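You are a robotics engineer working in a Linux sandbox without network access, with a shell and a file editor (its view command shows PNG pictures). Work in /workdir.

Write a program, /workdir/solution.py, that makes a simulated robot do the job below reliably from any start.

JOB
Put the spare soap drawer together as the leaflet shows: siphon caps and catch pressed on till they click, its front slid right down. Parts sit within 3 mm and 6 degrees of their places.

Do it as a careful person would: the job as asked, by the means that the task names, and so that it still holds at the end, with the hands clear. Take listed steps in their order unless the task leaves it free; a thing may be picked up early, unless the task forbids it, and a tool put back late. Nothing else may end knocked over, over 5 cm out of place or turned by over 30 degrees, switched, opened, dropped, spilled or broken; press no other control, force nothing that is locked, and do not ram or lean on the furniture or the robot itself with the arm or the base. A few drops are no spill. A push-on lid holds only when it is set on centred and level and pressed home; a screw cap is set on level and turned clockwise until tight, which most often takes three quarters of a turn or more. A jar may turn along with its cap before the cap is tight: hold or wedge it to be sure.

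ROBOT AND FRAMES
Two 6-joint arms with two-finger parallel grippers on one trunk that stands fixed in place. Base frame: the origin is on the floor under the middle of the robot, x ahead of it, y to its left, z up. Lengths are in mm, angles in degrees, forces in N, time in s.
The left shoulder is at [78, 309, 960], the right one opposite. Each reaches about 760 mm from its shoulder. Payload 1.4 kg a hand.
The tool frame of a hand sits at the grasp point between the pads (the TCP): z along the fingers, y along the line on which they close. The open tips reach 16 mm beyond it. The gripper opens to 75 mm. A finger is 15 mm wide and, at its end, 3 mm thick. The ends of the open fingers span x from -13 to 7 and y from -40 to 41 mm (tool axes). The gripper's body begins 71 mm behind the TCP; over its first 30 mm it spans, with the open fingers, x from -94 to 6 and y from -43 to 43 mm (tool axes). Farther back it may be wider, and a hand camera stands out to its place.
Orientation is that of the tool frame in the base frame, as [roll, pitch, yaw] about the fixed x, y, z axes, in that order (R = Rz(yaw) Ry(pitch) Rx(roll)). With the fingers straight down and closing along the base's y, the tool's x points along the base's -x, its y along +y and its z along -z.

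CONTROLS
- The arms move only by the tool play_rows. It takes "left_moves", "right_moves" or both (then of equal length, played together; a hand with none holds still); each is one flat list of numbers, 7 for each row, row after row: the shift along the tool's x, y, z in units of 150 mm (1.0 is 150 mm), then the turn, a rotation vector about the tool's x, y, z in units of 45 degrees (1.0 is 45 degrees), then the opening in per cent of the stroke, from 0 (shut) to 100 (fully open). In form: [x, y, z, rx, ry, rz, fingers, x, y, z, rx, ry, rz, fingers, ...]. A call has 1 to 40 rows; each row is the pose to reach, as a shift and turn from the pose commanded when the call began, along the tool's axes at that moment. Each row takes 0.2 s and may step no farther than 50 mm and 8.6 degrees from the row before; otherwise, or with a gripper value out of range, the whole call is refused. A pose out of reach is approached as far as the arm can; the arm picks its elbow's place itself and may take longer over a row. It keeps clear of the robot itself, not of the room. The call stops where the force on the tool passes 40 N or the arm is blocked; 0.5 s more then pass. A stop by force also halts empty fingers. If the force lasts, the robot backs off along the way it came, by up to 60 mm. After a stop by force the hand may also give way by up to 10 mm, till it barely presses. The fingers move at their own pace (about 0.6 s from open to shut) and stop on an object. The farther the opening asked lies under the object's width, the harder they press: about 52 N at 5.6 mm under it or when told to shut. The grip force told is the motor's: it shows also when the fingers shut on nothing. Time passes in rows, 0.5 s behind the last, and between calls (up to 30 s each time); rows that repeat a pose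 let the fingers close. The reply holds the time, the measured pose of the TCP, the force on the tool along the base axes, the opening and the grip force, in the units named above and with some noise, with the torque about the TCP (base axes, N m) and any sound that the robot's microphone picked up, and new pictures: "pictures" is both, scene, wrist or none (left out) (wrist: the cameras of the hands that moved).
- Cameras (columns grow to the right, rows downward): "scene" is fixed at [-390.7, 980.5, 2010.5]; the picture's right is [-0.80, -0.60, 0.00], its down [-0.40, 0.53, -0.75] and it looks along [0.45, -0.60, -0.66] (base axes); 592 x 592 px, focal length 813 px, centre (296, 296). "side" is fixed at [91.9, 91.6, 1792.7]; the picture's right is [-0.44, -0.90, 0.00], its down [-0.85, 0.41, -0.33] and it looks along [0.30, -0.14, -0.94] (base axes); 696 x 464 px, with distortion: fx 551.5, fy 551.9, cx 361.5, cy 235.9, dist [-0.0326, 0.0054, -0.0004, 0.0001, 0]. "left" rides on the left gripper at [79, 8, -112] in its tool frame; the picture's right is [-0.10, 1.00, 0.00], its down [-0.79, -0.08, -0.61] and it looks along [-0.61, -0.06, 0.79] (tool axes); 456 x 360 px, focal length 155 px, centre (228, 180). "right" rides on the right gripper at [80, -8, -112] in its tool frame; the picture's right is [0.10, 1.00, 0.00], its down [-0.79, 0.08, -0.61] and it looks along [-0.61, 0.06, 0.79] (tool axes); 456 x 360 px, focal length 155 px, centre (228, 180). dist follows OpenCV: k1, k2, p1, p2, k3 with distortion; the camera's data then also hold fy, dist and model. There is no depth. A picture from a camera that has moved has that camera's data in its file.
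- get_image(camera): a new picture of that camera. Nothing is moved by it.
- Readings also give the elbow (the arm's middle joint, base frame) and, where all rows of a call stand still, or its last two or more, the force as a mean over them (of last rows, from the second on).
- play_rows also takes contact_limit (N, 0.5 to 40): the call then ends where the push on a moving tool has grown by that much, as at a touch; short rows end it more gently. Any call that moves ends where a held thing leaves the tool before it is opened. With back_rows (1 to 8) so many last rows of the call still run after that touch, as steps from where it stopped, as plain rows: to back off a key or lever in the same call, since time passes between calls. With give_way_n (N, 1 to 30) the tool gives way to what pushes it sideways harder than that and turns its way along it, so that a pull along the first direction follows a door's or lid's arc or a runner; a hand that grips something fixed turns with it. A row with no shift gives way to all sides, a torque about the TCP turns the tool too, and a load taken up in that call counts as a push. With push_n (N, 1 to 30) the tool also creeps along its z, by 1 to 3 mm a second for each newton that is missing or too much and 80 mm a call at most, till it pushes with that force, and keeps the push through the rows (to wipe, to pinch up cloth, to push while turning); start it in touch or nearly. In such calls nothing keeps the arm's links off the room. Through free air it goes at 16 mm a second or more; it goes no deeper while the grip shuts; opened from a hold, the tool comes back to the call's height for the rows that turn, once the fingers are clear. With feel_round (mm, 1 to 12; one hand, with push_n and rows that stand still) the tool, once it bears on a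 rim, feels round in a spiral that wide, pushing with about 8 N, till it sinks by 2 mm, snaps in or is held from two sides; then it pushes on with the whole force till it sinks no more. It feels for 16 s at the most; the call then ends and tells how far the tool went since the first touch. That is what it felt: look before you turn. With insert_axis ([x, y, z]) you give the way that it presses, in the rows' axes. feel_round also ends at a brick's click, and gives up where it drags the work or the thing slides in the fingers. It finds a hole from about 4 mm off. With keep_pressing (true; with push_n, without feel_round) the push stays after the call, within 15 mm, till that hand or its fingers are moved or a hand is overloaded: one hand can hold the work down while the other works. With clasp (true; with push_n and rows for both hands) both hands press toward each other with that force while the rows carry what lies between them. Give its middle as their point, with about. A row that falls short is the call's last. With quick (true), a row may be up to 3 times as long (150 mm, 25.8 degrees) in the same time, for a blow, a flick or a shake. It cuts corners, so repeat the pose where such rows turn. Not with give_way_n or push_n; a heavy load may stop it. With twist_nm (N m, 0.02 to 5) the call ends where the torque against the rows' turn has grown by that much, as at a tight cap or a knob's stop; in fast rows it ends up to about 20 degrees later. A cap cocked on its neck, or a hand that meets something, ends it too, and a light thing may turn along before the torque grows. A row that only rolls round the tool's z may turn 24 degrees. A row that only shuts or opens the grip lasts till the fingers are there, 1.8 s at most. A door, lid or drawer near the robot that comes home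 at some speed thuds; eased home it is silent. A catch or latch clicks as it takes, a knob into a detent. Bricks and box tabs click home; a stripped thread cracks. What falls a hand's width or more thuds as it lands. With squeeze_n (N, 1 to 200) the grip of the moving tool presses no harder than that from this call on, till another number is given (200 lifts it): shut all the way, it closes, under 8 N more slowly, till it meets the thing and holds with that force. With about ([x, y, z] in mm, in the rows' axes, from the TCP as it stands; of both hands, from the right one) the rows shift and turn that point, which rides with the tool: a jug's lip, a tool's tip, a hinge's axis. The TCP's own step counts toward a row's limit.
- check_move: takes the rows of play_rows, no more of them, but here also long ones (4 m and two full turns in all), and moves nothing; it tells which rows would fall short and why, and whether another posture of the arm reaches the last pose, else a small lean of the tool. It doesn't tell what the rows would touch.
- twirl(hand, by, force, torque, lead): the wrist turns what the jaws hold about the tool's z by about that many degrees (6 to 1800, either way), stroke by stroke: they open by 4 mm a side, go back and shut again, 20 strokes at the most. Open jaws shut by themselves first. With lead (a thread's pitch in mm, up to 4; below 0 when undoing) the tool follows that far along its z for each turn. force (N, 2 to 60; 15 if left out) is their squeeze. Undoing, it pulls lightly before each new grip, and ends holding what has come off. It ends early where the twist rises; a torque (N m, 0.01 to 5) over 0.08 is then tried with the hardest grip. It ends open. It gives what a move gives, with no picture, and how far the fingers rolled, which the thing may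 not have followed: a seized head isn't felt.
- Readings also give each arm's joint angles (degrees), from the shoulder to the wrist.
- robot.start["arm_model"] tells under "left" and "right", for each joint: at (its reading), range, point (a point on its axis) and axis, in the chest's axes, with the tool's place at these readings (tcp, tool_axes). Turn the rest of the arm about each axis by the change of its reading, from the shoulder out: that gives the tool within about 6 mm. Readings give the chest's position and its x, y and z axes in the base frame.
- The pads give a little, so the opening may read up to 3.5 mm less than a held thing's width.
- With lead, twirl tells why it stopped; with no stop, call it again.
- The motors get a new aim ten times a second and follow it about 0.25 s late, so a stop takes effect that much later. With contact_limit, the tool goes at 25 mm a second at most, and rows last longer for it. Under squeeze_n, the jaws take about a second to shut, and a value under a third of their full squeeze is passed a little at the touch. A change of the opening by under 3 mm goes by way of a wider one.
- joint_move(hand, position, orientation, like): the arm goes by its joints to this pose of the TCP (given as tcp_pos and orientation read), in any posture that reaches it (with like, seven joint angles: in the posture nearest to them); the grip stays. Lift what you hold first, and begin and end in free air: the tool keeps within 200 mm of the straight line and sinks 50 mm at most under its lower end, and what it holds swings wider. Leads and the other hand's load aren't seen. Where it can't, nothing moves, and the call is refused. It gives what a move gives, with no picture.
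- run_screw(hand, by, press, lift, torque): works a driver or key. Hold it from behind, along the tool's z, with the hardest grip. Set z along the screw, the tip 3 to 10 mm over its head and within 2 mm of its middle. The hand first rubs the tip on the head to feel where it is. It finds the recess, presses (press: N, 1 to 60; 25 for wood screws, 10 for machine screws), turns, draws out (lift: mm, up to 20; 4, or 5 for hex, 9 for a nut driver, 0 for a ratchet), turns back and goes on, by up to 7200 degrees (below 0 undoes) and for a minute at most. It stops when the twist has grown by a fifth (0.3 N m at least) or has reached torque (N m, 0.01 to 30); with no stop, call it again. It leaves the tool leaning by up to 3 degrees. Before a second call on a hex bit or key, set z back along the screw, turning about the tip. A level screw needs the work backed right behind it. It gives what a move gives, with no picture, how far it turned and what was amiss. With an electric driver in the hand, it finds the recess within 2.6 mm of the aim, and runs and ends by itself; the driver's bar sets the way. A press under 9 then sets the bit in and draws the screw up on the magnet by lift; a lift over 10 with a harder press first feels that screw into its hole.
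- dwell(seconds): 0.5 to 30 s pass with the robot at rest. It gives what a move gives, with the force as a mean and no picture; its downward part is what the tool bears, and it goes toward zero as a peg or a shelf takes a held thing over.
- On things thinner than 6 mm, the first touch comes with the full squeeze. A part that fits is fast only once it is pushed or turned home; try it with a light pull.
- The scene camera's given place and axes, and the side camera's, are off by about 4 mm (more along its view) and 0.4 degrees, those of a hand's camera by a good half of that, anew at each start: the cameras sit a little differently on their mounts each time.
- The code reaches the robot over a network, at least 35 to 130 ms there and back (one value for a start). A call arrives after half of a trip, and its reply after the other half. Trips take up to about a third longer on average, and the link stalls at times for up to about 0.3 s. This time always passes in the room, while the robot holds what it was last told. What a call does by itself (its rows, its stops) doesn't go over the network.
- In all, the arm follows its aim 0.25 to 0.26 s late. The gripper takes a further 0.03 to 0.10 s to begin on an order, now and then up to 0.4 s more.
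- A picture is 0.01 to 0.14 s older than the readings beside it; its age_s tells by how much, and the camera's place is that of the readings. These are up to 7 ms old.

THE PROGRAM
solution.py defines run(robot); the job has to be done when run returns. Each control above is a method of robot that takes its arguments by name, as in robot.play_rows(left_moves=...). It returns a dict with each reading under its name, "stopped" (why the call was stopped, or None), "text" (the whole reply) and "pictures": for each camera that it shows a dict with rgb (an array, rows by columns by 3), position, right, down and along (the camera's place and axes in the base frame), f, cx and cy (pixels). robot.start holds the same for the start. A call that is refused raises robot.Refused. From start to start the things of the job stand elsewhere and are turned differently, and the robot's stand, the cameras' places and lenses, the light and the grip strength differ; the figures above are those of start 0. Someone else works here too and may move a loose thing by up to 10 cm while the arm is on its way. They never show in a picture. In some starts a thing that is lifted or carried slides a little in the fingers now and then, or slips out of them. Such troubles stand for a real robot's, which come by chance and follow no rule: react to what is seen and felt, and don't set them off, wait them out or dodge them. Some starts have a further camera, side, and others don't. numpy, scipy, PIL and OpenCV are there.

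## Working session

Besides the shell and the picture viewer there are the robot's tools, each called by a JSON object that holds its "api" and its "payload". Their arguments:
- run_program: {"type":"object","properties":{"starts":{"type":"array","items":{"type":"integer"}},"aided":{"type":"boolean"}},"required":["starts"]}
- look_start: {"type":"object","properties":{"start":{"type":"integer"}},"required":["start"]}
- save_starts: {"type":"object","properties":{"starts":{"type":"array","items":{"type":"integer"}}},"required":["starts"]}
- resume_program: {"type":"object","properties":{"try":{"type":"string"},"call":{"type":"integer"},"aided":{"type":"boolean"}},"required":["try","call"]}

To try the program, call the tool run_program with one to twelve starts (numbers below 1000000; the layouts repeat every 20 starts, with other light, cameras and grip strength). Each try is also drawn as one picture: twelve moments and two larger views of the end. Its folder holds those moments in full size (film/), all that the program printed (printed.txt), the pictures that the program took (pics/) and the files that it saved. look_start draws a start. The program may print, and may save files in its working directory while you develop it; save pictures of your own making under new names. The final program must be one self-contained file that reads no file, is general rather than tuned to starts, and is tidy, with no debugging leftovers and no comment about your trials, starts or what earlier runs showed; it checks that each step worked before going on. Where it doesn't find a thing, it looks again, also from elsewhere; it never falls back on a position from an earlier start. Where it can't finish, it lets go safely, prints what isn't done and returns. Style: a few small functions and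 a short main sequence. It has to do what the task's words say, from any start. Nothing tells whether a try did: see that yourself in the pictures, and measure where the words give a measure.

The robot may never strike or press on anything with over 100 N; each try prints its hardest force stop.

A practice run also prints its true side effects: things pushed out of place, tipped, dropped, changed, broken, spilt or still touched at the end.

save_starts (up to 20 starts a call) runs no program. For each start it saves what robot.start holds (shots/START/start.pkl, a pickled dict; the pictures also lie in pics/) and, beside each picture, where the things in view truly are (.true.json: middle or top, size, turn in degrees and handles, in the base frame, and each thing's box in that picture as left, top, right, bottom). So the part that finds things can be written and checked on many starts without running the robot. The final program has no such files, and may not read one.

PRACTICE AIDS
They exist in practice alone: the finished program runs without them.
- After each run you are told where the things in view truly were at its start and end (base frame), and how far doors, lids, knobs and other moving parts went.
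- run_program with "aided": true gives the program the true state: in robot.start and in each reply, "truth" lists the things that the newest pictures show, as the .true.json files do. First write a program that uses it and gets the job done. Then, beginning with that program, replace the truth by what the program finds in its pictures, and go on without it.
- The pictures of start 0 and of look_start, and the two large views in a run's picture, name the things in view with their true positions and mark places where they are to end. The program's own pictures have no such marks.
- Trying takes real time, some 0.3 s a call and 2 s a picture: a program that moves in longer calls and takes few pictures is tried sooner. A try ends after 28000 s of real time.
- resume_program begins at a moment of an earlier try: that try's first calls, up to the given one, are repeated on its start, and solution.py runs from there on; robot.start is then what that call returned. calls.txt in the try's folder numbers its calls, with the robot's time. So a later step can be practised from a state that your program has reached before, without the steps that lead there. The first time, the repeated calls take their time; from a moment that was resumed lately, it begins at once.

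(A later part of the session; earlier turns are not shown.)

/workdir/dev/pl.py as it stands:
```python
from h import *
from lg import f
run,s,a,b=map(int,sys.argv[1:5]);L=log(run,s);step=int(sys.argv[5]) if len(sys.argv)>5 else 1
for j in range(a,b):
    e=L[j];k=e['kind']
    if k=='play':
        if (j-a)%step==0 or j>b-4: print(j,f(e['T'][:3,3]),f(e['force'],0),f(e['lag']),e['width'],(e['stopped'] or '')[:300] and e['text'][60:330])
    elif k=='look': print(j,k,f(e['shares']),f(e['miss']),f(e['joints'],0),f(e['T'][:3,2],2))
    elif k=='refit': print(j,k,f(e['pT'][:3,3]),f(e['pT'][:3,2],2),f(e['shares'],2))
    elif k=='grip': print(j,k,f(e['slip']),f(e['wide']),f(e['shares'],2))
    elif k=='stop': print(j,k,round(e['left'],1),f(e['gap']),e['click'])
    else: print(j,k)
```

```bash
cd /workdir; cat src/a_geometry.py src/b_models.py src/d_chain.py src/e_arm.py
```

```text
"""Puts the spare soap drawer together.

The hand cameras match solid models of the work to their pictures. That tells where the parts are,
how a part sits in the fingers, and how far each arm truly is from where its motors read it.
Lengths are in mm, angles in degrees, poses are 4 x 4 matrices in the base frame.
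"""
import functools
import itertools
from collections import namedtuple
from contextlib import suppress

import cv2
import numpy as np
from scipy.linalg import block_diag
from scipy.ndimage import gaussian_filter1d
from scipy.spatial import ConvexHull
from scipy.spatial.distance import cdist
from scipy.spatial.transform import Rotation

inv, norm = np.linalg.inv, np.linalg.norm
rng = np.random.default_rng(0)


# ---------------------------------------------------------------- geometry

def pose(position=(0, 0, 0), turn=(0, 0, 0)):
    """Pose from a position and a rotation vector, or a stack of poses from stacks of them."""
    position, turn = np.broadcast_arrays(position, turn)
    T = np.zeros(turn.shape[:-1] + (4, 4))
    T[..., :3, :3] = Rotation.from_rotvec(np.array(turn, float), degrees=True).as_matrix()
    T[..., :3, 3], T[..., 3, 3] = position, 1
    return T


def turn_of(T):
    return Rotation.from_matrix(T[..., :3, :3]).as_rotvec(degrees=True)


def apply(T, points):
    return np.asarray(points, float) @ T[:3, :3].T + T[:3, 3]


def raised(T, height):
    return pose((0, 0, height)) @ T


def upright(T):
    """T with z straight up and its y still pointing the same way on the level."""
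    return pose(T[:3, 3], (0, 0, np.degrees(np.arctan2(-T[0, 1], T[1, 1]))))


def nudged(T, step):
    """T shifted by step[:3] and turned about its own origin by step[3:], in outer axes."""
    return pose(T[:3, 3] + step[:3], step[3:]) @ pose(-T[:3, 3]) @ T


def change(T0, T1):
    """The step that nudges T0 into T1."""
    return np.concatenate([(T1 - T0)[..., :3, 3], turn_of(T1 @ inv(T0))], -1)


def nudge_of(T, point):
    """Matrix that turns a small move of T in its own axes into a nudge of a point that rides with it."""
    M = block_diag(T[:3, :3], T[:3, :3])
    M[:3, 3:] = np.radians(np.cross(T[:3, :3].T, point - T[:3, 3]).T)
    return M


def doubt(*spreads):
    """Covariance from standard deviations."""
    return np.diag(np.square(spreads, dtype=float))


class Solid:
    """Convex piece of a model. The sides of a rounded one count as one face; upward faces look brighter by lit."""

    def __init__(self, corners, colour, rounded=False, lit=0):
        self.corners, self.colour, self.lit = np.array(corners, float), np.array(colour), lit
        hull = ConvexHull(self.corners)
        self.planes, face = np.unique(hull.equations.round(4) + 0.0, axis=0, return_inverse=True)
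        self.faces = np.array([hash((rounded and abs(p[2]) < 0.9) or tuple(p)) ^ hash(colour) for p in self.planes])
        self.faces[rounded & (abs(self.planes[:, 2]) < 0.9)] ^= hash(tuple(self.corners.flat))
        self.edges = np.array([[*np.delete(hull.simplices[i], k), face[i], face[j]]
                               for i, others in enumerate(hull.neighbors)
                               for k, j in enumerate(others) if face[i] < face[j]])


def box(xs, ys, zs, colour, lit=0):
    return Solid(list(itertools.product(xs, ys, zs)), colour, lit=lit)


def rod(x, y, radius, zs, colour, bevel=0):
    rings = (radius, zs[0]), (radius, zs[1] - bevel), (radius - bevel, zs[1])
    return Solid([(x + r * np.cos(a), y + r * np.sin(a), z) for a in np.arange(16) * np.pi / 8 for r, z in rings],
                 colour, True)


def slab(half_x, half_y, radius, zs, colour):
    """Flat piece with round corners."""
    return Solid([(i * (half_x - radius * (1 - np.cos(a))), j * (half_y - radius * (1 - np.sin(a))), z)
                  for i in (-1, 1) for j in (-1, 1) for a in np.linspace(0, np.pi / 2, 5) for z in zs], colour, True)


class Body:
    """Solids that move as one, with their pose T (None while it is unknown)."""

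    def __init__(self, solids, T=None):
        self.solids, self.T = solids, T
        self.corners = np.concatenate([solid.corners for solid in solids])
        self.planes = np.concatenate([solid.planes for solid in solids])
        self.first_planes = np.cumsum([0] + [len(solid.planes) for solid in solids[:-1]])

    def clearance(self, points):
        """How far each point is from the body at least; below 0 inside."""
        planes = self.planes @ inv(self.T)
        return np.maximum.reduceat(planes[:, :3] @ points.T + planes[:, 3:], self.first_planes).min(0)

    def apart(self, T0, T1):
        """How far two poses of the body differ at its worst corner. A turn that looks the same counts as none."""
        return cdist(apply(T0, self.corners), apply(T1, self.corners)).min(0).max()


def wire(solids, spacing):
    """Points along the edges of solids."""
    ends = np.concatenate([solid.corners[solid.edges[:, :2]] for solid in solids])
    points = np.concatenate([np.linspace(a, b, int(norm(b - a) / spacing) + 2) for a, b in ends])
    return np.unique(points.round(1), axis=0)

# ---------------------------------------------------------------- models

WOOD, WHITE, SLATE, BLACK = (180, 160, 126), (165, 165, 157), (85, 90, 92), (40, 40, 40)
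GREEN, BLUE, ORANGE, SILVER = (60, 115, 73), (52, 95, 138), (220, 150, 104), (135, 143, 147)
GREYS = [SLATE, SILVER, BLACK]
PALETTE = [WOOD, GREEN, BLUE, ORANGE] + GREYS


def board_solids():
    """The work board with its holders. Its origin is the middle of its top."""
    holders = [box((20.4, 79.6), (y + s * 1.85, y + s * 10), (-1, 18), SLATE) for y in (200, 275) for s in (-1, 1)]
    return [slab(110, 320, 15, (-7.4, 0), SLATE)] + holders


def stand_solids():
    """The low stands of the caps and the catch, in the board's frame."""
    return [rod(x, y, radius, (-1, 9), SLATE) for x, y, radius in ((5, -200, 15.5), (70, -200, 15.5), (-70, -194.5, 4))]


def surrounding_solids():
    """The bench and the room that the leaflet may take, in the board's frame."""
    return [box((-200, 600), (-520, 520), (-50, -10), WOOD), box((178, 400), (-300, 300), (-10, 280), WHITE)]


def level_at(x, y):
    """The height of the board or the bench at a place, all in the board's frame."""
    return np.where((abs(x) < 110) & (abs(y) < 320), 0, -10)


def drawer_solids():
    """The bare drawer, its front toward -y."""
    wide, long, high = (-64.7, 64.7), (-120, 139.7), (2.7, 55.9)
    walls = [((-64.7, -62.25), long), ((62.25, 64.7), long), ((8.7, 11.35), long), (wide, (-120, -117.5)),
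             (wide, (137.2, 139.7)), ((10, 64.7), (8.6, 11.25)), ((-74, 74), (-123.1, -120.3))]
    solids = [box(xs, ys, high, WHITE, 30) for xs, ys in walls] + [box(wide, long, (2.7, 5.3), WHITE)]
    solids += [rod(36.8, 123.9, 9.15, (4, 55.6), WHITE), rod(36.8, 123.9, 3.55, (55, 64.5), WHITE)]
    for y, colour in ((60, GREEN), (-25, BLUE)):
        solids += [rod(36.7, y, 5, (4, 41.2), WHITE), rod(36.7, y, 2.45, (40, 41.25), BLACK),
                   rod(36.7, y, 11.1, (4, 7.9), colour)]
    for y, s, xs in itertools.product((-20, 100), (-1, 1), ((-63, -57), (3.5, 10))):
        funnel = [(x, y + s * a, z) for x in xs for a, z in ((2.25, 47.6), (5.5, 47.6), (3.9, 54.4), (5.2, 54.4))]
        solids += [box(xs, (y + s * 2.25, y + s * 5.5), (4, 47.6), WHITE), Solid(funnel, WHITE, lit=30)]
    return solids + [box((-38, -15), (y - 2.4, y + 2.4), (4, 5.4), SLATE) for y in (-74.8, -65.2)]


def finger_solids(width, mirror):
    """The fingers at an opening, in the tool frame."""
    solids = []
    for s in (-1, 1):
        knee_back, base_back = (11.05, 22) if s == mirror else (9.95, 22.4)
        tip = [(-5.4, 0.16, 16), (5.7, 0.16, 16), (5.7, 2.7, 16), (-5.4, 2.7, 16)]
        knee = [(-21.2, 0.1, -3.3), (0.55, 0.1, -3.3), (0.55, knee_back, -3.3), (-21.2, 2.1, -3.3)]
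        base = [(-70, 5.1, -52), (8, 2.75, -52), (8, base_back, -52), (-70, 7.1, -52)]
        solids += [Solid([(x, s * (width / 2 + y), z) for x, y, z in end + knee], BLACK) for end in (tip, base)]
    for solid in solids:
        solid.faces[:] = 1
    return solids


def palm_solids(width):
    """The gripper's body and the fingers' carriages, generously."""
    carriages = [box((-94, 10), (s * (width / 2 + 2), s * 72), (-71, -48), BLACK) for s in (-1, 1)]
    return [box((-94, 10), (-72, 72), (-200, -66), BLACK)] + carriages


PLINTH = [box((-200, 166), (-433, 433), (805, 866), BLACK)]   # the robot's own, in the base frame


@functools.cache
def hand_points(width):
    """Points on the hand and its camera in the tool frame, and the room that each one needs."""
    fingers = wire(finger_solids(width, 1), 4)
    profile = (8, -115), (8, -150), (76, -143), (110, -117), (96, -99)
    camera = Solid([(x, y, z) for x, z in profile for y in (-26, 26)], BLACK)
    body = wire([box((-94, 8), (-50, 50), (-180, -71), BLACK), camera,
                 box((-75, 8), (-width / 2 - 23, width / 2 + 23), (-71, -52), BLACK)], 10)
    points = np.r_[fingers, body]
    return points, np.interp(-points[:, 2], (-16, 60), (1.8, 6))


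def cap_solids(colour):
    bell, stem = rod(0, 0, 9.65, (0.5, 37), colour), rod(0, 0, 5.9, (36, 69.2), colour, 2)
    return [bell, rod(0, 0, 7.9, (36, 37.05), BLACK), stem]


def catch_solids():
    return [rod(0, 0, 9.15, (0, 18), ORANGE, 0.9), box((0, 31.5), (-7.9, 7.9), (13.3, 16.7), ORANGE)]


def plate_solids(colour):
    return [box((-34.4, 34.4), (-1.5, 1.5), (0, 53.7), colour), box((-15.9, 15.9), (-1.5, 1.5), (50, 74.3), colour)]


def cover_solids():
    holes = [rod(x, y, 6.7, (4, 4.85), SLATE) for x, y in ((-29.3, 0), (46, 12), (46, -12))]
    plate, tab = box((-61.8, 61.8), (-24.55, 24.55), (3, 4.8), BLUE), box((-7.3, 21.6), (-2.45, 2.45), (4, 27.8), BLUE)
    return [plate, tab] + holes


def front_solids():
    panel = Solid([(x, y, z) for a, b in ((0, 3), (0.9, 0.9), (3, 0)) for x in (a - 3.7, 12 - a)
                   for y in (a - 81.4, 81.4 - a) for z in (b, 78.8 - b)], SLATE, lit=75)
    panel.faces[:] = abs(panel.planes[:, 1]) > 0.9
    panel.faces += 7
    rails = [box((-11.4, -3), (s * 67.8, s * 80.6), (0, 60.4), SLATE, 75) for s in (-1, 1)]
    crossbar = box((-11.4, -3), (-80.6, 80.6), (55.6, 60.4), SLATE, 75)
    return [panel, *rails, crossbar, box((10, 12.05), (-45, 45), (15.5, 36.9), SLATE, 40)]


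LOOSE, STANDING, FIXED = doubt(4, 4, 3, 3, 3, 3), doubt(3, 3, 0.3, 0.3, 0.3, 4), doubt(1, 0.3, 0.3, 0.3, 0.3, 0.3)


class Grasp:
    """The tool's pose in a part's frame, how wide the part is there, and how unwelcome the hold is."""

    def __init__(self, T, width, cost):
        self.T, self.width, self.cost = T, width, cost


def grasps_for(grips, twins):
    """Tool poses, at many leans and depths, for grips given as (point, direction of closing, width, cost)."""
    return [Grasp(pose(point, (0, 0, yaw - 90 + flip)) @ pose(turn=(0, pitch, 0)) @ pose((4.2 - 0.3 * z, 0, -z)),
                  width, cost + z / 5)
            for point, yaw, width, cost in grips for flip in (0, 180)[:1 + (twins % 2)]
            for pitch in range(0, 360, 8) for z in (4, 8, 12)]


class Part(Body):
    """A loose part, its origin in the middle of its foot.

    seat: its place in the drawer's frame; stroke: from how far above that it slides in;
    grips, rescues: where it is held, and where else once it has fallen; twins: in how many turns it looks the same;
    push: the force that sends it home; leeway: how far over its seat it has passed all that it could catch on,
    or None if a click tells that; holder: its slot in the board's frame; stands: whether it can do without one."""

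    def __init__(self, name, solids, colour, seat, stroke, grips,
                 rescues=(), twins=1, push=10, leeway=None, holder=None, stands=True):
        super().__init__(solids)
        self.name, self.colour, self.seat, self.stroke = name, colour, seat, stroke
        self.push, self.leeway, self.clicks, self.holder, self.stands = push, leeway, leeway is None, holder, stands
        self.doubt, self.seated, self.failed = FIXED, False, []
        self.twins = pose(turn=np.outer(np.arange(twins) * 360 / twins, (0, 0, 1)))
        self.grasps, self.rescues = grasps_for(grips, twins), grasps_for(rescues, twins)

    @property
    def fallen(self):
        return bool(self.T[2, 2] < 0.9)


def make_parts():
    """The parts in the order of the leaflet."""
    forward = 0, 0, -90
    cap = dict(stroke=35, grips=[((0, 0, 58), 90, 11.5, 0)], twins=24, push=22)
    plate = dict(stroke=51, grips=[((0, 0, 67), 90, 3, 0)], twins=2, leeway=14, stands=False)
    return [
        Part("green cap", cap_solids(GREEN), GREEN, pose((36.7, 60, 7)), holder=pose((5, -200, 0)), **cap),
        Part("blue cap", cap_solids(BLUE), BLUE, pose((36.7, -25, 7)), holder=pose((70, -200, 0)), **cap),
        Part("cover", cover_solids(), BLUE, pose((36.75, -54.35, 46), forward), stroke=30, leeway=2,
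             grips=[((7.1, 0, 20), 90, 4.9, 0), ((7.1, 0, 20), 0, 29.3, 1)]),
        Part("comb", plate_solids(BLACK), BLACK, pose((-26.8, 100, 4.2)), holder=pose((50, 275, 0)), **plate),
        Part("flap", plate_solids(SLATE), SLATE, pose((-26.8, -20, 4.2)), holder=pose((50, 200, 0)), **plate),
        Part("catch", catch_solids(), ORANGE, pose((36.8, 123.9, 55.6), forward), stroke=9, push=15,
             grips=[((0, 0, 14.5), 90, 18.2, 0), ((11.2, 0, 14.5), 0, 40.6, 7)]),
        Part("front", front_solids(), SILVER, pose((0, -128.3, 0.9), forward), stroke=55.5, push=13, leeway=12,
             grips=[((4.15, 0, 71), 0, 15.8, 0)], rescues=[((-13.2, y, 36), 90, 12.8, 8) for y in (-74.2, 74.2)])]



# ---------------------------------------------------------------- arms

class Chain:
    """The kinematics of one arm. It takes single postures and poses as well as stacks of them."""

    def __init__(self, model, chest):
        turning = np.any(model["axis"], axis=1)
        self.at, self.range, self.axes = (np.array(model[key])[turning] for key in ("at", "range", "axis"))
        self.points = np.array(model["point"])[turning] + chest
        self.tool = pose(np.add(model["tcp"], chest), turn_of(np.transpose(model["tool_axes"])))

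    def forward(self, joints, point=(0, 0, 0)):
        """The tool's pose, and the nudge that a degree of each joint gives to a point of the tool."""
        T, axes, pivots = np.eye(4), [], []
        for angle, pivot, axis in zip((joints - self.at).T, self.points, self.axes):
            T = T @ pose(pivot, np.multiply.outer(angle, axis)) @ pose(-pivot)
            axes.append(T[..., :3, :3] @ axis)
            pivots.append(T[..., :3, :] @ [*pivot, 1])
        T = T @ self.tool
        shifts = np.radians(np.cross(axes, T[..., :3, :] @ [*point, 1] - pivots))
        return T, np.moveaxis(np.concatenate([shifts, axes], -1), 0, -1)

    def inverse(self, goal):
        """Joint angles that give the tool this pose; nan where there are none."""
        joints = np.tile([0, 30, 100, 40, 90, 0.0], goal.shape[:-2] + (1,))
        for _ in range(14):
            T, J = self.forward(joints)
            step = np.linalg.solve(J + 1e-9 * np.eye(6), change(T, goal)[..., None])[..., 0]
            size = abs(step[..., :5]).max(-1, keepdims=True)
            joints = (joints + step / np.maximum(1, size / 30) + 180) % 360 - 180
            if size.max() < 0.01:
                break
        return np.where(size < 0.1, joints, np.nan)


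class Trouble(Exception):
    """A step did not work out."""


def camera_pose(picture):
    return pose(picture["position"], turn_of(np.transpose([picture[k] for k in ("right", "down", "along")])))


class Arm:
    """One arm with its camera.

    A Kalman filter learns from each picture how the arm differs from its readings: error holds
    six joint offsets, a shift of the shoulder and a nudge of the tool in its own axes."""

    def __init__(self, robot, side, scene):
        self.robot, self.side, self.sign, self.scene = robot, side, 1 if side == "left" else -1, scene
        self.chain = Chain(robot.start["arm_model"][side], robot.start["chest position"])
        self.error, self.covariance = np.zeros(15), doubt(*np.repeat([2, 2, 8, 1, 0.3], 3))
        self.joints, self.opening, self.held, self.grip, self.gripped = None, 75, None, None, None
        self.note(robot.start)
        self.aim = self.joints
        self.mount = self.find_mount(robot.start["pictures"][side])

    def find_mount(self, picture):
        """The camera's pose in the tool frame, from where it shows the fingers."""
        hand, spread = self.hand(np.eye(4)), doubt(2, 2, 2, 0.25, 0.25, 0.25)
        view = View(picture, inv(self.chain.forward(self.joints)[0]) @ camera_pose(picture), hand)
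        best_fit([view], hand[0], pose(rng.normal(0, 3, (12, 3))), spread, 3)
        best_fit([view], hand[0], [pose(hand[0].T[:3, 3])], spread, 3)
        return inv(hand[0].T) @ view.T

    def hand(self, T):
        return [Body(finger_solids(self.width, -self.sign), T), Body(palm_solids(self.width), T)]

    def note(self, reply):
        """Takes in the readings of a reply."""
        turn = Rotation.from_euler("xyz", reply[f"{self.side}_orientation"], degrees=True).as_rotvec(degrees=True)
        joints = self.chain.inverse(pose(reply[f"{self.side}_tcp_pos"], turn))
        if self.joints is not None:
            self.covariance[:6, :6] += np.diag(abs(joints - self.joints) * [1, 1, 1, 1, 9, 1] * 0.04 ** 2)
        self.joints, self.width = joints, reply[f"{self.side}_gripper_width"]
        self.force = np.array(reply[f"{self.side}_contact_force"])
        self.listen(reply)
        self.update()

    def listen(self, reply):
        """A part that clicks is home once it has been heard to."""
        if self.held and self.held.clicks and ("snap" in reply["text"] or "click" in reply["text"]):
            self.held.seated = True

    def update(self):
        """Works out the tool's pose T, and moves along what it holds."""
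        self.T = self.locate(self.joints)
        if self.held:
            self.held.T = self.T @ self.grip

    def locate(self, joints):
        """Where the tool truly is at these joint readings."""
        error = self.error
        return pose(error[6:9]) @ self.chain.forward(joints + error[:6])[0] @ pose(error[9:12], error[12:])

    def solve(self, goal):
        """The joint readings at which the tool is truly at goal."""
        error = self.error
        return self.chain.inverse(pose(-error[6:9]) @ goal @ inv(pose(error[9:12], error[12:]))) - error[:6]

    def view(self):
        """Takes a picture."""
        reply, hand = self.robot.get_image(camera=self.side), self.hand(self.T)
        self.listen(reply)
        return View(reply["pictures"][self.side], self.T @ self.mount, self.scene.bodies + hand,
                    hand + [self.held] * bool(self.held))

    def look(self):
        """Takes a picture and finds from the board and the drawer where it was taken from."""
        scene, view = self.scene, self.view()
        expected = view.T
        self.covariance[9:, 9:] += doubt(0.4, 0.4, 0.4, 0.1, 0.1, 0.1)
        J = self.chain.forward(self.joints + self.error[:6], self.mount[:3, 3])[1]
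        H = np.c_[J, np.eye(6, 3), nudge_of(self.T, expected[:3, 3])]
        spread, rough = H @ self.covariance @ H.T, doubt(2, 2, 2, 0.7, 0.7, 0.7)
        tries = [(10, expected, scene.drawer.T, None)]
        for slack in (1, 2, 4, 2, 4, 8):
            _, view.T, scene.drawer.T, _ = max(tries, key=lambda result: result[0])
            doubts = {view: spread + rough * slack ** 2,
                      scene.drawer: doubt(*np.array([1, 1, 0, 0, 0, 0.3]) * slack * scene.jostled + 0.01)}
            shares, merits, left = fit([view], [scene.board, scene.drawer], doubts, 4)
            miss = change(expected, view.T)
            tries.append((merits.sum() - miss @ inv(spread + rough) @ miss, view.T, scene.drawer.T, left))
            if merits.min() > -2 and shares.max() > 0.65:
                break
        _, view.T, scene.drawer.T, left = max(tries, key=lambda result: result[0])
        if left is not None:
            gain = self.covariance @ H.T @ inv(spread + 3 * left[:6, :6])
            self.error += gain @ change(expected, view.T)
            self.covariance -= gain @ H @ self.covariance
        debug("look", self, view, shares=shares, miss=change(expected, view.T), slack=len(tries) - 1, expected=expected, spread=spread, merits=[t[0] for t in tries])  #DEV
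        scene.follow_drawer()
        self.update()
        view.riders, view.doubt = view.riders[:2], H @ self.covariance @ H.T
        view.T = self.T @ self.mount
        return view

    def rows(self, path):
        """The rows that take the aim along a path of joint readings."""
        steps = inv(self.chain.forward(self.aim)[0]) @ self.chain.forward(np.array(path))[0]
        rows = np.c_[steps[:, :3, 3] / 150, turn_of(steps) / 45, np.full(len(steps), self.opening / 0.75)]
        return {f"{self.side}_moves": rows.ravel().tolist()}

    @functools.cache
    def reaches(self, *tool):
        """Asks the robot whether the arm can come down to a tool pose, given flat, without meeting its body."""
        above, there = self.solve(pose([(0, 0, 120), (-8, 0, -4)]) @ np.reshape(tool, (4, 4)))
        path = [*np.linspace(self.aim, above, 5)[1:], there]
        return np.isfinite(path).all() and "short" not in self.robot.check_move(**self.rows(path))["text"]

    def play(self, path):
        try:
            reply = self.robot.play_rows(**self.rows(path))
        except self.robot.Refused as refusal:
            raise Trouble(f"a move was refused ({refusal})") from refusal
        self.note(reply)
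        mishap = reply["stopped"] or "out of reach" * ("out of reach" in reply["text"])
        leash = 1.8 + 0.4 * norm(self.force)   # more lag than that means that the robot has cut the rows short
        self.aim = self.joints + np.clip(path[-1] - self.joints, -leash, leash) * (not mishap)
        debug("play", self, reply=reply)  #DEV
        if mishap:
            raise Trouble(mishap)

    def sweep(self, joints, pace=25):
        """Moves the aim evenly to these joint readings, by about pace mm a row."""
        ends = self.chain.forward(np.linspace(self.aim, joints, 9))[0]
        steps = change(ends[:-1], ends[1:])
        count = int(8 * max(norm(steps[:, :3], axis=1).max() / pace, norm(steps[:, 3:], axis=1).max() / 7.5)) + 2
        path = np.linspace(self.aim, joints, count + 1)[1:]
        for chunk in np.array_split(path, 1 + count // 22):
            self.play(chunk)

    def reach(self, goal):
        joints = self.solve(goal)
        if not ((joints > self.chain.range[:, 0]) & (joints < self.chain.range[:, 1])).all():
            raise Trouble("out of reach")
        return joints

    def go(self, goal, pace=25):
        self.sweep(self.reach(goal), pace)

    def steer(self, goal, rise=None):
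        """Closes most of the gap to goal; with rise, the aim goes up by that much whatever the gap in height.

        In free air the aim skips the play that friction gives the shoulder when it reverses."""
        step = np.clip(0.7 * change(self.T, goal), -8, 8)
        step[2] = step[2] if rise is None else rise
        turns = self.reach(nudged(self.T, step)) - self.joints
        lag = (self.aim - self.joints)[1]
        if abs(turns[1]) > 0.08 and -0.7 < lag < 1 and self.force[2] < 3:
            turns[1] += max(0.35 - lag, 0) if turns[1] > 0 else -0.7 - lag
        self.play(np.linspace(self.aim, self.aim + turns, 5)[1:])

    def settle(self, goal, within=0.4):
        """Brings the tool to goal through free air, more exactly sideways than in height.

        Every move ends a little at random, so the demands are eased from step to step."""
        for step in range(12):
            gap, slack = change(self.T, goal), within + 0.02 * step ** 2
            there = norm(gap[:2]) < slack and abs(gap[2]) < 1 + slack and norm(gap[3:]) < 1.5 * slack
            if there or (self.force[2] > 7 and gap[2] < 0):
                break
            self.steer(goal)
        debug("settle", self, gap=change(self.T, goal), steps=step)  #DEV
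        if norm(change(self.T, goal)[:3]) > 4:
            raise Trouble("the hand is caught on something")

    def lower(self, path, end, force=4, stride=4):
        """Follows the poses path(height) down to end, till the tool bears with that force, or till a click.

        Gives the height reached."""
        height, stalls = self.T[2, 3] - path(0)[2, 3], 0
        while height > end + 0.7 and stalls < 8 + 2 * min(self.force[2], force):
            if self.held and self.held.seated:
                break
            step, before = np.clip((height - end) / 2, 1.5, stride), height
            self.steer(path(height - step), -step)
            height = self.T[2, 3] - path(0)[2, 3]
            stalls = max(0, stalls + 1 - 3 * (before - height) / step)
            if self.force[2] > force and (before - height < step / 2 or self.force[2] > force + 8):
                break
        return height

    def ease(self):
        """Takes the pressure off."""
        self.sweep(self.joints, 6)

    def set_opening(self, opening):
        self.opening = opening
        self.play([self.aim] * 5)
```

```bash
cd /workdir; cat src/c_vision.py src/c_zfind.py
```

```text
# ---------------------------------------------------------------- seeing

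class View:
    """One picture, with its camera's pose T and the bodies that are expected in it; riders move with it."""

    def __init__(self, picture, T, scene, riders=()):
        self.rgb, self.scene, self.riders, self._T, self.doubt = picture["rgb"], scene, riders, T, None
        self.f, self.centre = picture["f"], np.array([picture["cx"], picture["cy"]])
        self.size = np.array(self.rgb.shape[1::-1])
        self.smooth = cv2.GaussianBlur(self.rgb.astype(np.float32), (0, 0), 0.6)
        self.slopes = [cv2.Scharr(self.smooth, -1, *d, scale=1 / 32) for d in ((1, 0), (0, 1))]
        sharp, soft = (np.hypot(*[cv2.GaussianBlur(s[..., 1], (0, 0), k) for s in self.slopes]) for k in (0.1, 1))
        crest = (soft > 8) & (soft >= cv2.dilate(soft, np.ones((3, 3))))
        self.blur = np.clip(np.percentile(sharp[crest] / soft[crest], 30) ** 2 - 1, 0.3, 1.6) ** -0.5

    @property
    def T(self):
        return self._T

    @T.setter
    def T(self, T):
        for body in self.riders:
            body.T = T @ inv(self._T) @ body.T
        self._T = T

    def project(self, points):
        local = apply(inv(self.T), points)
        return local[..., :2] / np.maximum(local[..., 2:], 1) * self.f + self.centre

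    def rays(self, pixels):
        return np.c_[(pixels - self.centre) / self.f, np.ones(len(pixels))]

    def cast(self, pixels, scene):
        """Face label, inverse depth and colour of what each pixel should show."""
        rays, (u, v) = self.rays(pixels).T, pixels.T.copy()
        label, near, colour = np.zeros(len(u), int), np.zeros(len(u)), np.tile(WOOD, (len(u), 1))
        for index, body in enumerate((body for body in scene if body.T is not None), 1):
            eye = inv(body.T) @ self.T
            starts = np.cumsum([0] + [len(solid.corners) for solid in body.solids[:-1]])
            outline = self.project(apply(body.T, body.corners))
            bounds = zip(np.minimum.reduceat(outline, starts), np.maximum.reduceat(outline, starts))
            for solid, ((u0, v0), (u1, v1)) in zip(body.solids, bounds):
                inside = np.flatnonzero((u > u0) & (u < u1) & (v > v0) & (v < v1))
                planes = solid.planes @ eye
                front = planes[:, 3] > 0
                if len(inside) and front.any():
                    depth = -(planes[:, :3] / (planes[:, 3:] + 1e-9)) @ rays[:, inside]
                    entry = depth[front].min(0)
                    hit = entry > np.maximum(depth[~front].max(0), near[inside])
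                    face, inside = np.flatnonzero(front)[depth[front][:, hit].argmin(0)], inside[hit]
                    label[inside], near[inside] = solid.faces[face] ^ (64 * index), entry[hit]
                    colour[inside] = solid.colour + solid.lit * (solid.planes[face, :3] @ body.T[2, :3, None] > 0.3)
        return label, near, colour

    def edge_points(self, body, spacing, source=None):
        """Points on the visible edges of a body, with their normals in the picture."""
        ends, eye = [], inv(body.T) @ self.T[:, 3]
        for k, solid in enumerate(body.solids):
            a, b, left, right = solid.edges.T
            front = solid.planes @ eye > 0
            shown = (front[left] != front[right]) | (front[left] & (solid.faces[left] != solid.faces[right]))
            ends.append(np.stack([solid.corners[a[shown]], solid.corners[b[shown]]], 1))
            if source is not None: source.append(np.c_[np.full(shown.sum(), k), a[shown], b[shown]])  #DEV
        ends = apply(body.T, np.concatenate(ends))
        lengths = norm(np.diff(self.project(ends), axis=1)[:, 0], axis=1)
        counts = np.clip(lengths / spacing + np.arange(len(ends)) * 0.618 % 1, 0, 150).astype(int)
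        edge = np.repeat(np.arange(len(ends)), counts)
        along = (np.concatenate([np.arange(n) for n in counts]) + 0.5) / counts[edge]
        spans = ends[edge, 1] - ends[edge, 0]
        points = ends[edge, 0] + along[:, None] * spans
        pixels, depth = self.project(points), apply(inv(self.T), points)[:, 2]
        normals = (self.project(points + 1e-3 * spans) - pixels)[:, ::-1] * [1, -1]
        normals /= norm(normals, axis=1, keepdims=True) + 1e-12
        keep = np.flatnonzero((depth > 20) & ((pixels > 5) & (pixels < self.size - 5)).all(1))
        sides = np.concatenate([pixels[keep] + s * normals[keep] for s in (-0.05, 0.05)])
        label, near = (x.reshape(2, -1) for x in self.cast(sides, self.scene)[:2])
        keep = keep[(label[0] != label[1]) & (near.min(0) * (depth[keep] - 1) < 1)]
        if source is not None: source[:] = [np.concatenate(source)[edge[keep]], along[keep]]  #DEV
        return points[keep], normals[keep]

    def edge_scores(self, points, normals, shifts):
        """How well the picture, shifted along each normal, shows the run of faces expected there."""
        n, pixels, across = len(points), self.project(points), np.arange(-3.375, 3.4, 0.25)
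        label, _, colour = self.cast((pixels[:, None] + across[:, None] * normals[:, None]).reshape(-1, 2), self.scene)
        places = np.where(np.diff(label.reshape(n, -1)) != 0, across[1:] - 0.125, np.inf)
        nearest = np.arange(n)[:, None], np.abs(places).argsort(1)[:, :3]
        places, contrast = places[nearest], np.diff(colour.reshape(n, -1, 3), axis=1)[nearest]
        contrast = contrast - 0.8 * contrast.mean(2, keepdims=True)
        used = np.isfinite(places)
        places = np.where(used, places, 0)
        where = pixels[:, None, None] + (places[..., None] + shifts)[..., None] * normals[:, None, None] - 0.5
        where = where.reshape(n, -1, 2).astype(np.float32)
        slope = sum(cv2.remap(s, where, None, cv2.INTER_CUBIC) * normals[:, k, None, None]
                    for k, s in enumerate(self.slopes)).reshape(n, 3, -1, 3)
        agrees = used[..., None] & ((slope * contrast[:, :, None]).sum(3) >= 0)
        slope = (slope * agrees[..., None]).reshape(n, 3, -1)
        overlap = np.exp(-0.5 * ((places[:, None] - places[..., None]) / self.blur) ** 2)
        overlap = overlap * used[:, None] * used[..., None] + 0.05 * np.eye(3)
        energy = (slope * (inv(overlap) @ slope)).reshape(n, 3, len(shifts), 3).sum((1, 3))
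        return np.sqrt(energy / 3), 1 / used.sum(1).clip(1)

    def jacobian(self, points, normals, origin):
        """Pixels that each edge moves along its normal for each mm and degree of a nudge about origin."""
        local = apply(inv(self.T), points)
        pull = np.c_[normals, -(normals * local[:, :2]).sum(1) / local[:, 2]] * self.f / local[:, 2:]
        pull = pull @ self.T[:3, :3].T
        return np.c_[pull, np.radians(np.cross(points - origin, pull))]


def best_peaks(scores, shifts, expected, width):
    """Place and strength of the likeliest peak in each row of scores."""
    middle = scores[:, 1:-1]
    peak = (middle >= scores[:, :-2]) & (middle > scores[:, 2:])
    merit = peak * middle / (middle + 8) * np.exp(-0.5 * ((shifts[1:-1] - expected[:, None]) / width) ** 2)
    row, k = np.arange(len(scores)), merit.argmax(1) + 1
    before, top, after = scores[row, k - 1], scores[row, k], scores[row, k + 1]
    fraction = np.clip(0.5 * (before - after) / np.minimum(before - 2 * top + after, -1e-6), -0.5, 0.5)
    return shifts[k] + fraction * (shifts[1] - shifts[0]), top * (merit.max(1) > 0)


def rough_step(J, scores, share, shifts, covariance):
    """Draws ever narrower clouds of steps and gives the one that puts most edges on edges."""
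    merit = (scores ** 2 / (scores ** 2 + 100) * share[:, None]).astype(np.float32)
    root, rows = np.linalg.cholesky(covariance), np.arange(len(J)) * len(shifts)
    best = rng.normal(size=(60, len(root)))
    for width in np.geomspace(max(shifts[-1] / 6, 0.8), 0.5, 6):
        table = gaussian_filter1d(merit, 2 * width, axis=1, mode="constant")
        table[:, [0, -1]] = table.mean(1, keepdims=True)
        spread = np.linalg.cholesky(np.cov(best.T) + 1e-6 * np.eye(len(root)))
        draws = best[rng.integers(len(best), size=1200)] + 0.7 * rng.normal(size=(1200, len(root))) @ spread.T
        index = np.clip(2 * (draws @ (J @ root).T - shifts[0]) + 0.5, 0, len(shifts) - 1).astype(int)
        total = table.ravel()[rows + index].sum(1) - 0.3 * (draws ** 2).sum(1)
        best = draws[np.argsort(-total)[:60]]
    return root @ best[0]


Fit = namedtuple("Fit", "shares merits covariance")


def fit(views, bodies, doubts, spacing=1.5):
    """Moves the view or bodies named in doubts till the edges of the bodies lie on those in the pictures.

    Gives for each body the share of its edges that do and by how many points that beats half, and the doubt left."""
    starts, covariance = {mover: mover.T for mover in doubts}, block_diag(*doubts.values())
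    prior, narrowing = inv(covariance), 1
    for _ in range(6):
        edges = [(view, body, *view.edge_points(body, spacing)) for view in views for body in bodies]
        edges = [edge for edge in edges if len(edge[2])]
        if sum(len(points) for _, _, points, _ in edges) < 10:
            return Fit(np.zeros(len(bodies)), np.full(len(bodies), -np.inf), covariance)
        J = np.block([[view.jacobian(points, normals, mover.T[:3, 3]) * ((mover is body) - (mover is view))
                       for mover in doubts] for view, body, points, normals in edges])
        reach = np.clip(np.ceil(3 * narrowing * np.percentile(((J @ covariance) * J).sum(1), 80) ** 0.5), 3, 30)
        shifts = np.arange(-reach, reach + 0.1, 0.5)
        scores, share = map(np.concatenate, zip(*[view.edge_scores(*edge, shifts) for view, _, *edge in edges]))
        back = np.concatenate([change(mover.T, start) for mover, start in starts.items()])
        step = rough_step(J, scores, share, shifts, covariance * narrowing ** 2) if reach > 3 else 0 * back
        for width in np.geomspace(1.5, 0.7, 5):
            found, strength = best_peaks(scores, shifts, J @ step, width)
            miss = (found - J @ step) / width
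            weight = share * strength ** 2 / (strength ** 2 + 9) / (1 + (miss / 0.6) ** 2) ** 2 / width ** 2
            left = inv((J.T * weight) @ J + prior)
            step = left @ (J.T @ (weight * found) + prior @ back)
        for mover, part in zip(doubts, step.reshape(-1, 6)):
            mover.T = nudged(mover.T, part)
        moved = np.percentile(abs(J @ step), 90)
        if moved < 0.6:
            break
        narrowing *= min(0.5, moved / reach)
    owner = np.concatenate([[bodies.index(body)] * len(points) for _, body, points, _ in edges])
    matched = (abs(found - J @ step) < 0.7) & (strength > 1.5)
    hits, counts = (np.bincount(owner, weights, len(bodies)) for weights in (matched, None))
    return Fit(hits / (counts + 5), hits - counts / 2, left)


# ---------------------------------------------------------------- finding

def tone(rgb):
    """Two measures of hue and one of brightness, each in units of its usual scatter."""
    return np.log(np.float32(rgb) + 4) @ np.float32([[12, 0, 0], [-12, -12, 4], [0, 12, 0]])


def likeness(tones, *colours):
    """From 0 to 1: how surely each tone is one of these colours rather than another of the palette."""
    distance = np.stack([((tones - shade) ** 2).sum(-1) for shade in tone(PALETTE)])
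    weight = np.exp(0.5 * (distance.min(0) - distance))
    return weight[[PALETTE.index(colour) for colour in colours]].sum(0) / weight.sum(0)


@functools.lru_cache(3)
def balanced_tones(view):
    """The tones of a picture with its colour cast taken out, by the wood of the bench."""
    tones = tone(view.smooth)
    wood = np.r_[tones[likeness(tones, WOOD) > 0.5], [tone(WOOD)]]
    return tones - np.median(wood, 0) + tone(WOOD)


def stands_out(views, part):
    """The share of the part's visible surface that looks more like it than like what would be seen behind it."""
    votes = [np.ones(10)]
    for view in views:
        pixels = np.mgrid[0:view.size[0]:2, 0:view.size[1]:2].T.reshape(-1, 2)
        pixels = pixels[view.cast(pixels + 0.5, [part])[1] > 0]
        own, behind = (tone(view.cast(pixels + 0.5, scene)[2]) for scene in
                       (view.scene, [body for body in view.scene if body is not part]))
        seen, way = balanced_tones(view)[pixels[:, 1], pixels[:, 0]] - behind, own - behind
        votes.append(((seen * way).sum(1) > 0.3 * (way * way).sum(1))[norm(way, axis=1) > 2])
    return np.concatenate(votes).mean()


class Clues:
    """How much each pixel of a view speaks for a thing of this colour; what the scene explains says nothing."""

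    def __init__(self, view, colour):
        self.view, tones = view, balanced_tones(view)
        own, possible = likeness(tones, colour), likeness(tones, *(GREYS if colour in GREYS else [colour]))
        grid = np.mgrid[1:view.size[0]:2, 1:view.size[1]:2].T
        label, _, expected = (x.reshape(*grid.shape[:2], -1) for x in view.cast(grid.reshape(-1, 2), view.scene))
        alike = (likeness(tone(expected), colour) > 0.5) | (expected == BLACK).all(2)
        outline = cv2.morphologyEx(np.float32(label % 9973), cv2.MORPH_GRADIENT, np.ones((2, 2))) > 0
        self.shown, unknown = (1 - cv2.dilate(cv2.resize(np.float32(mask), view.size), np.ones((3, 3)))
                               for mask in (alike, outline))
        self.faces = np.array([0.3 * own + 0.4 * (possible - 1), own - 0.4]) * self.shown
        self.telling, self.possible = self.shown * unknown, possible
        slopes = np.array([norm(np.cos(angle) * view.slopes[0] + np.sin(angle) * view.slopes[1], axis=2)
                           for angle in np.arange(8) * np.pi / 8], np.float32)
        top = slopes.max(0) + 1e-3
        strength = top ** 2 / (top ** 2 + (1 + view.smooth.mean(2) / 18) ** 2)
        self.sharp = (slopes / top) ** 8 * strength * cv2.dilate(possible, np.ones((5, 5))) * self.telling
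        self.lure = (self.sharp.max(0) * cv2.dilate(own + 0.05, np.ones((5, 5)))).astype(float) ** 2 + 1e-9

    def coloured(self, points):
        """The share of these points that have the colour, where nothing else explains it."""
        pixels = np.float32(self.view.project(points))[None]
        return cv2.remap(self.possible * self.shown, pixels, None, cv2.INTER_NEAREST).mean()

    def propose(self, sketch, rests):
        """Slides each resting pose along till one of its edges lies on a promising pixel."""
        view, n = self.view, len(rests)
        row, column = np.divmod(rng.choice(self.lure.size, n, p=self.lure.ravel() / self.lure.sum()), view.size[0])
        rays = view.rays(np.c_[column, row] + 0.5) @ view.T[:3, :3].T
        points = (rests[:, :3] @ np.c_[rng.choice(sketch.points, n), np.ones(n)][..., None])[..., 0] - view.T[:3, 3]
        return pose(rays * points[:, 2:] / np.minimum(rays[:, 2:], -0.2) - points) @ rests

    def judge(self, sketch, poses, blur):
        """For each pose, how much of the colour and of the edges it explains, give or take blur pixels."""
        view, local = self.view, np.float32(inv(self.view.T) @ poses)

        def seen(image, layer, points):
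            pixels = view.f * points[:, :2] / np.maximum(points[:, 2:], 20) + view.centre[:, None]
            u, v = np.clip(pixels, 0, view.size[:, None] - 1).astype(int).transpose(1, 0, 2)
            return image[layer, v, u] * (u > 0) * (v > 0) * (u < view.size[0] - 1) * (v < view.size[1] - 1)

        points, spans, left, right, spots, normals = (local[:, :3, :3] @ np.float32(vectors.T) for vectors in (
            sketch.points, sketch.spans, sketch.left, sketch.right, sketch.spots, sketch.normals))
        points, spots = points + local[:, :3, 3:], spots + local[:, :3, 3:]
        left, right = (left * points).sum(1) < 0, (right * points).sum(1) < 0
        du, dv = (view.f * (spans - spans[:, 2:] * points / points[:, 2:]) / points[:, 2:]).transpose(1, 0, 2)[:2]
        length = np.hypot(du, dv) * ((left != right) | (left & sketch.creased))
        area = sketch.area * np.maximum(-(normals * spots).sum(1), 0) * view.f ** 2 / np.maximum(spots[:, 2], 20) ** 3
        edges = np.array([cv2.GaussianBlur(cv2.dilate(layer, np.ones((2 * blur - 1,) * 2)), (0, 0), blur / 2)
                          for layer in self.sharp]) - 0.15 * self.telling
        direction, lit = np.rint(np.arctan2(du, -dv) * 8 / np.pi) % 8, poses[:, 2, :3] @ sketch.normals.T > 0.7
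        on_edges, on_faces = seen(edges, direction.astype(int), points), seen(self.faces, lit.astype(int), spots)
        return (length * on_edges + area * on_faces / 6).sum(1)


class Sketch:
    """A thin sample of the edges and faces of solids, by which thousands of poses are judged at once."""

    def __init__(self, solids, count=150):
        edges, faces = [], []
        for solid in solids:
            edges += [[*solid.corners[[a, b]], *solid.planes[[i, j], :3],
                       [solid.faces[i] != solid.faces[j] or solid.planes[[i, j], 2].max() == 1] * 3]
                      for a, b, i, j in solid.edges]
            hull = ConvexHull(solid.corners)
            faces += [[*solid.corners[k], plane[:3]] for k, plane in zip(hull.simplices, hull.equations)]
        edges, faces = np.array(edges), np.array(faces)
        lengths = norm(edges[:, 1] - edges[:, 0], axis=1)
        areas = norm(np.cross(faces[:, 1] - faces[:, 0], faces[:, 2] - faces[:, 0]), axis=1) / 2
        edges, faces = (x[np.searchsorted(size.cumsum(), (np.arange(count) + 0.5) / count * size.sum())]
                        for x, size in ((edges, lengths), (faces, areas)))
        spans = edges[:, 1] - edges[:, 0]
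        self.points = edges[:, 0] + rng.random((count, 1)) * spans
        self.spans = spans / norm(spans, axis=1, keepdims=True) * lengths.sum() / count
        self.left, self.right, self.creased = edges[:, 2], edges[:, 3], edges[:, 4, 0] > 0
        self.spots = (rng.dirichlet((1, 1, 1), count)[..., None] * faces[:, :3]).sum(1)
        self.normals, self.area = faces[:, 3], areas.sum() / count


def guesses(clues, body, rests, allowed):
    """A few distinct poses that explain the clues well. They are bred from these resting poses."""
    sketch = Sketch(body.solids)
    scale = np.repeat([1, 40 / norm(sketch.points, axis=1).max()], 3) * [2, 2, 0.7, 0.7, 0.7, 3]

    def judge(poses, blur):
        return sum(clue.judge(sketch, poses, blur) for clue in clues) - 1e6 * ~allowed(poses[:, :3, 3])

    poses = np.concatenate([clue.propose(sketch, rests) for clue in clues])
    poses = poses[allowed(poses[:, :3, 3])]
    if len(poses) < 40:
        return []
    poses = poses[np.argsort(-judge(poses, 5))[:40]]
    for blur in (5, 5, 4, 4, 3, 3, 2, 2, 1, 1, 1):
        steps = rng.normal(size=(40, 40, 6)) * rng.random((40, 40, 1)) * scale * blur
        steps[:, 0] = 0
        brood = pose(turn=steps[..., 3:].reshape(-1, 3)).reshape(40, 40, 4, 4) @ poses[:, None]
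        brood[..., :3, 3] = poses[:, None, :3, 3] + steps[..., :3]
        scores = judge(brood.reshape(-1, 4, 4), blur).reshape(40, 40)
        poses = brood[np.arange(40), scores.argmax(1)]
    distinct = []
    for T in poses[np.argsort(-scores.max(1))]:
        new = all(body.apart(T, other) > 7 for other in distinct)
        if new and max(clue.coloured(apply(T, sketch.spots)) for clue in clues) > 0.5:
            distinct.append(T)
    return distinct[:6]


def best_fit(views, body, poses, spread=LOOSE, spacing=1.5):
    """Fits the body from each of these poses and leaves it at the best. Gives the share of its edges that fit."""
    results = [(-np.inf, 0, None)]
    for body.T in list(poses):
        (share,), (merit,), _ = fit(views, [body], {body: spread}, spacing)
        phantom = isinstance(body, Part) and stands_out(views, body) < 0.4
        results.append((-1e6, 0, body.T) if phantom or not share else (merit, share, body.T))
    _, share, body.T = max(results, key=lambda result: result[0])
    return share


def lying_poses(body):
    """The ways for a body to lie on a side of its hull, at height 0, and each side's share of the hull."""
    hull = ConvexHull(body.corners)
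    a, b, c = body.corners[hull.simplices.T]
    areas = norm(np.cross(b - a, c - a), axis=1) + 1e-9
    sides = [pose((0, 0, -plane[3]), Rotation.align_vectors([0, 0, -1], plane[:3])[0].as_rotvec(degrees=True))
             for plane in hull.equations]
    return np.array(sides), areas / areas.sum()


def way_round(views, part):
    """Tries the part as it was found and half turned, and leaves it the way that suits the single pictures better.

    Gives the share of its edges that fit, and how near the other way came, from 0 to 1."""
    half_turn, ways = pose((part.corners.min(0) + part.corners.max(0)) * (1, 1, 0), (0, 0, 180)), []
    for start in (part.T, part.T @ half_turn):
        share, merit, T = best_fit(views, part, [start]), 1, part.T
        for view in views * bool(share):
            part.T = T
            merit += max(0, fit([view], [part], {part: LOOSE / 9}).merits[0])
        ways.append((merit, share, T))
    (rival, _, _), (merit, share, part.T) = sorted(ways, key=lambda way: way[0])
    return share, rival / merit * (len(part.twins) == 1)


def find(views, part, scene, attempt):
    """Looks for a part near the cameras: standing and, if it may have fallen, lying. Its pose is None on failure."""
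    board, middle, n = scene.board.T, np.mean([view.T[:2, 3] for view in views], 0) + (60, 0), 5000

    def allowed(places):
        on_bench = (abs(places - board[:3, 3] - (-25, 0, 30)) < (205, 500, 50)).all(1)
        return on_bench & (norm(places[:, :2] - middle, axis=1) < 320)

    clues, poses = [Clues(view, part.colour) for view in views], scene.slots(part) * bool(part.failed)
    sides, shares = lying_poses(part)
    for rests in [np.eye(4)] + [rng.choice(sides, n, p=shares)] * bool(attempt or part.failed):
        levels, yaws = board[2, 3] + rng.choice([-10, 0, 0], n), rng.uniform(0, 360, n)
        poses += guesses(clues, part, pose(np.outer(levels, (0, 0, 1)), np.outer(yaws, (0, 0, 1))) @ rests, allowed)
    share, unsure = way_round(views, part) if best_fit(views, part, poses) else (0, 1)
    if share > 0.5 and unsure < 0.8 + 0.1 * attempt:
        come_to_rest(views, part, scene, share)
    else:
        part.T = None
    debug("find", None, views[-1], part=part, share=share, n=len(poses), unsure=unsure)  #DEV


def come_to_rest(views, part, scene, share):
    """Takes a part to sit in a slot or to stand level if that fits about as well as the pose that was found."""
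    found, (seat, *holders) = part.T, scene.slots(part)
    x, y, _ = found[:3, 3] - scene.board.T[:3, 3]
    level = raised(upright(found), scene.board.T[2, 3] + level_at(x, y) - found[2, 3])
    part.seated = not part.clicks and part.apart(found, seat) < 3
    places = [(seat, FIXED, 4, 0.15), *((holder, FIXED, 10, 0.4) for holder in holders), (level, STANDING, 12, 0.15)]
    for place, part.doubt, within, loss in places:
        if part.apart(found, place) < within and best_fit(views, part, [place], 4 * part.doubt) > share - loss:
            return
    part.T, part.doubt = found, LOOSE
```

```bash
cd /workdir/dev; python vw.py 29 6 70 4 6002:472,487,487r,486,485 2>&1 | tail -3; python pl.py 29 6002 468 490
```

```text
    a=L[j];sc=[];v=View(dict(rgb=e['rgb'],f=e['f'],cx=e['centre'][0],cy=e['centre'][1]),e['cam'],sc);v.named={}
                                 ~^^^^^^^
KeyError: 'rgb'
468 plan
469 [324.6 -280.1 848.0] [2 -0 0] [-0.1 0.5 0.2 -0.2 0.4 -0.1] 30.2 
470 [324.4 -280.1 789.9] [0 -0 1] [-0.1 0.6 -0.0 -0.1 0.4 -0.1] 30.2 
471 look [1.0 0.8] [1.4 -0.1 0.6 0.3 -0.2 -0.1] [-1 18 130 26 91 39] [0.06 -0.03 -1.00]
472 refit [337.6 -292.4 731.2] [0.03 -0.02 1.00] [0.00]
473 trouble
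474 [325.8 -279.2 790.5] [0 -0 1] [-0.1 0.0 -0.1 0.0 -0.0 -0.1] 30.2 
475 [325.8 -279.2 790.5] [0 1 -1] [-0.1 0.0 -0.1 0.0 -0.0 -0.1] 30.2 
476 [325.8 -280.6 807.0] [-1 1 -1] [-0.4 -0.5 -0.5 0.2 0.0 -0.5] 30.2 
477 [321.7 -280.1 831.2] [1 -0 -2] [-0.1 -0.4 -0.6 0.3 -0.0 -0.0] 30.2 
478 [317.3 -279.5 840.4] [0 0 -1] [-0.0 -0.6 -0.7 0.3 0.1 -0.1] 30.2 
479 [258.2 -428.0 955.3] [1 1 -1] [-0.3 -0.5 -0.6 0.1 -0.4 -0.6] 30.2 
480 [258.2 -428.1 955.3] [-0 1 -1] [-0.3 -0.5 -0.6 0.1 -0.4 -0.6] 30.2 
481 [390.8 -285.3 894.1] [-2 1 1] [0.0 0.7 -0.8 0.1 0.4 -0.2] 74.7 
482 look [0.8 0.8] [-0.7 -1.0 0.9 0.2 0.4 0.2] [1 15 107 48 92 19] [0.17 -0.04 -0.99]
483 [352.2 -335.5 894.7] [0 0 -0] [-0.2 0.7 -0.8 0.3 -0.3 -0.7] 74.7 
484 look [0.9 0.8] [2.0 0.7 -0.2 -0.0 -0.4 0.1] [-7 23 98 65 91 -3] [-0.14 -0.01 -0.99]
485 [383.7 -386.0 891.8] [3 0 0] [-0.1 -0.6 0.3 -0.4 -0.2 -0.3] 74.7 
486 look [0.8 0.7] [-1.4 1.1 -0.1 -0.1 0.4 -0.1] [-14 16 105 51 82 -45] [0.13 0.10 -0.99]
487 find
488 [261.4 -428.8 959.0] [1 -1 1] [-0.2 -0.1 -0.1 0.3 0.5 0.3] 74.7 
489 [261.3 -429.1 959.0] [1 -1 0] [-0.1 -0.1 -0.1 0.3 0.5 0.3] 74.7 
```

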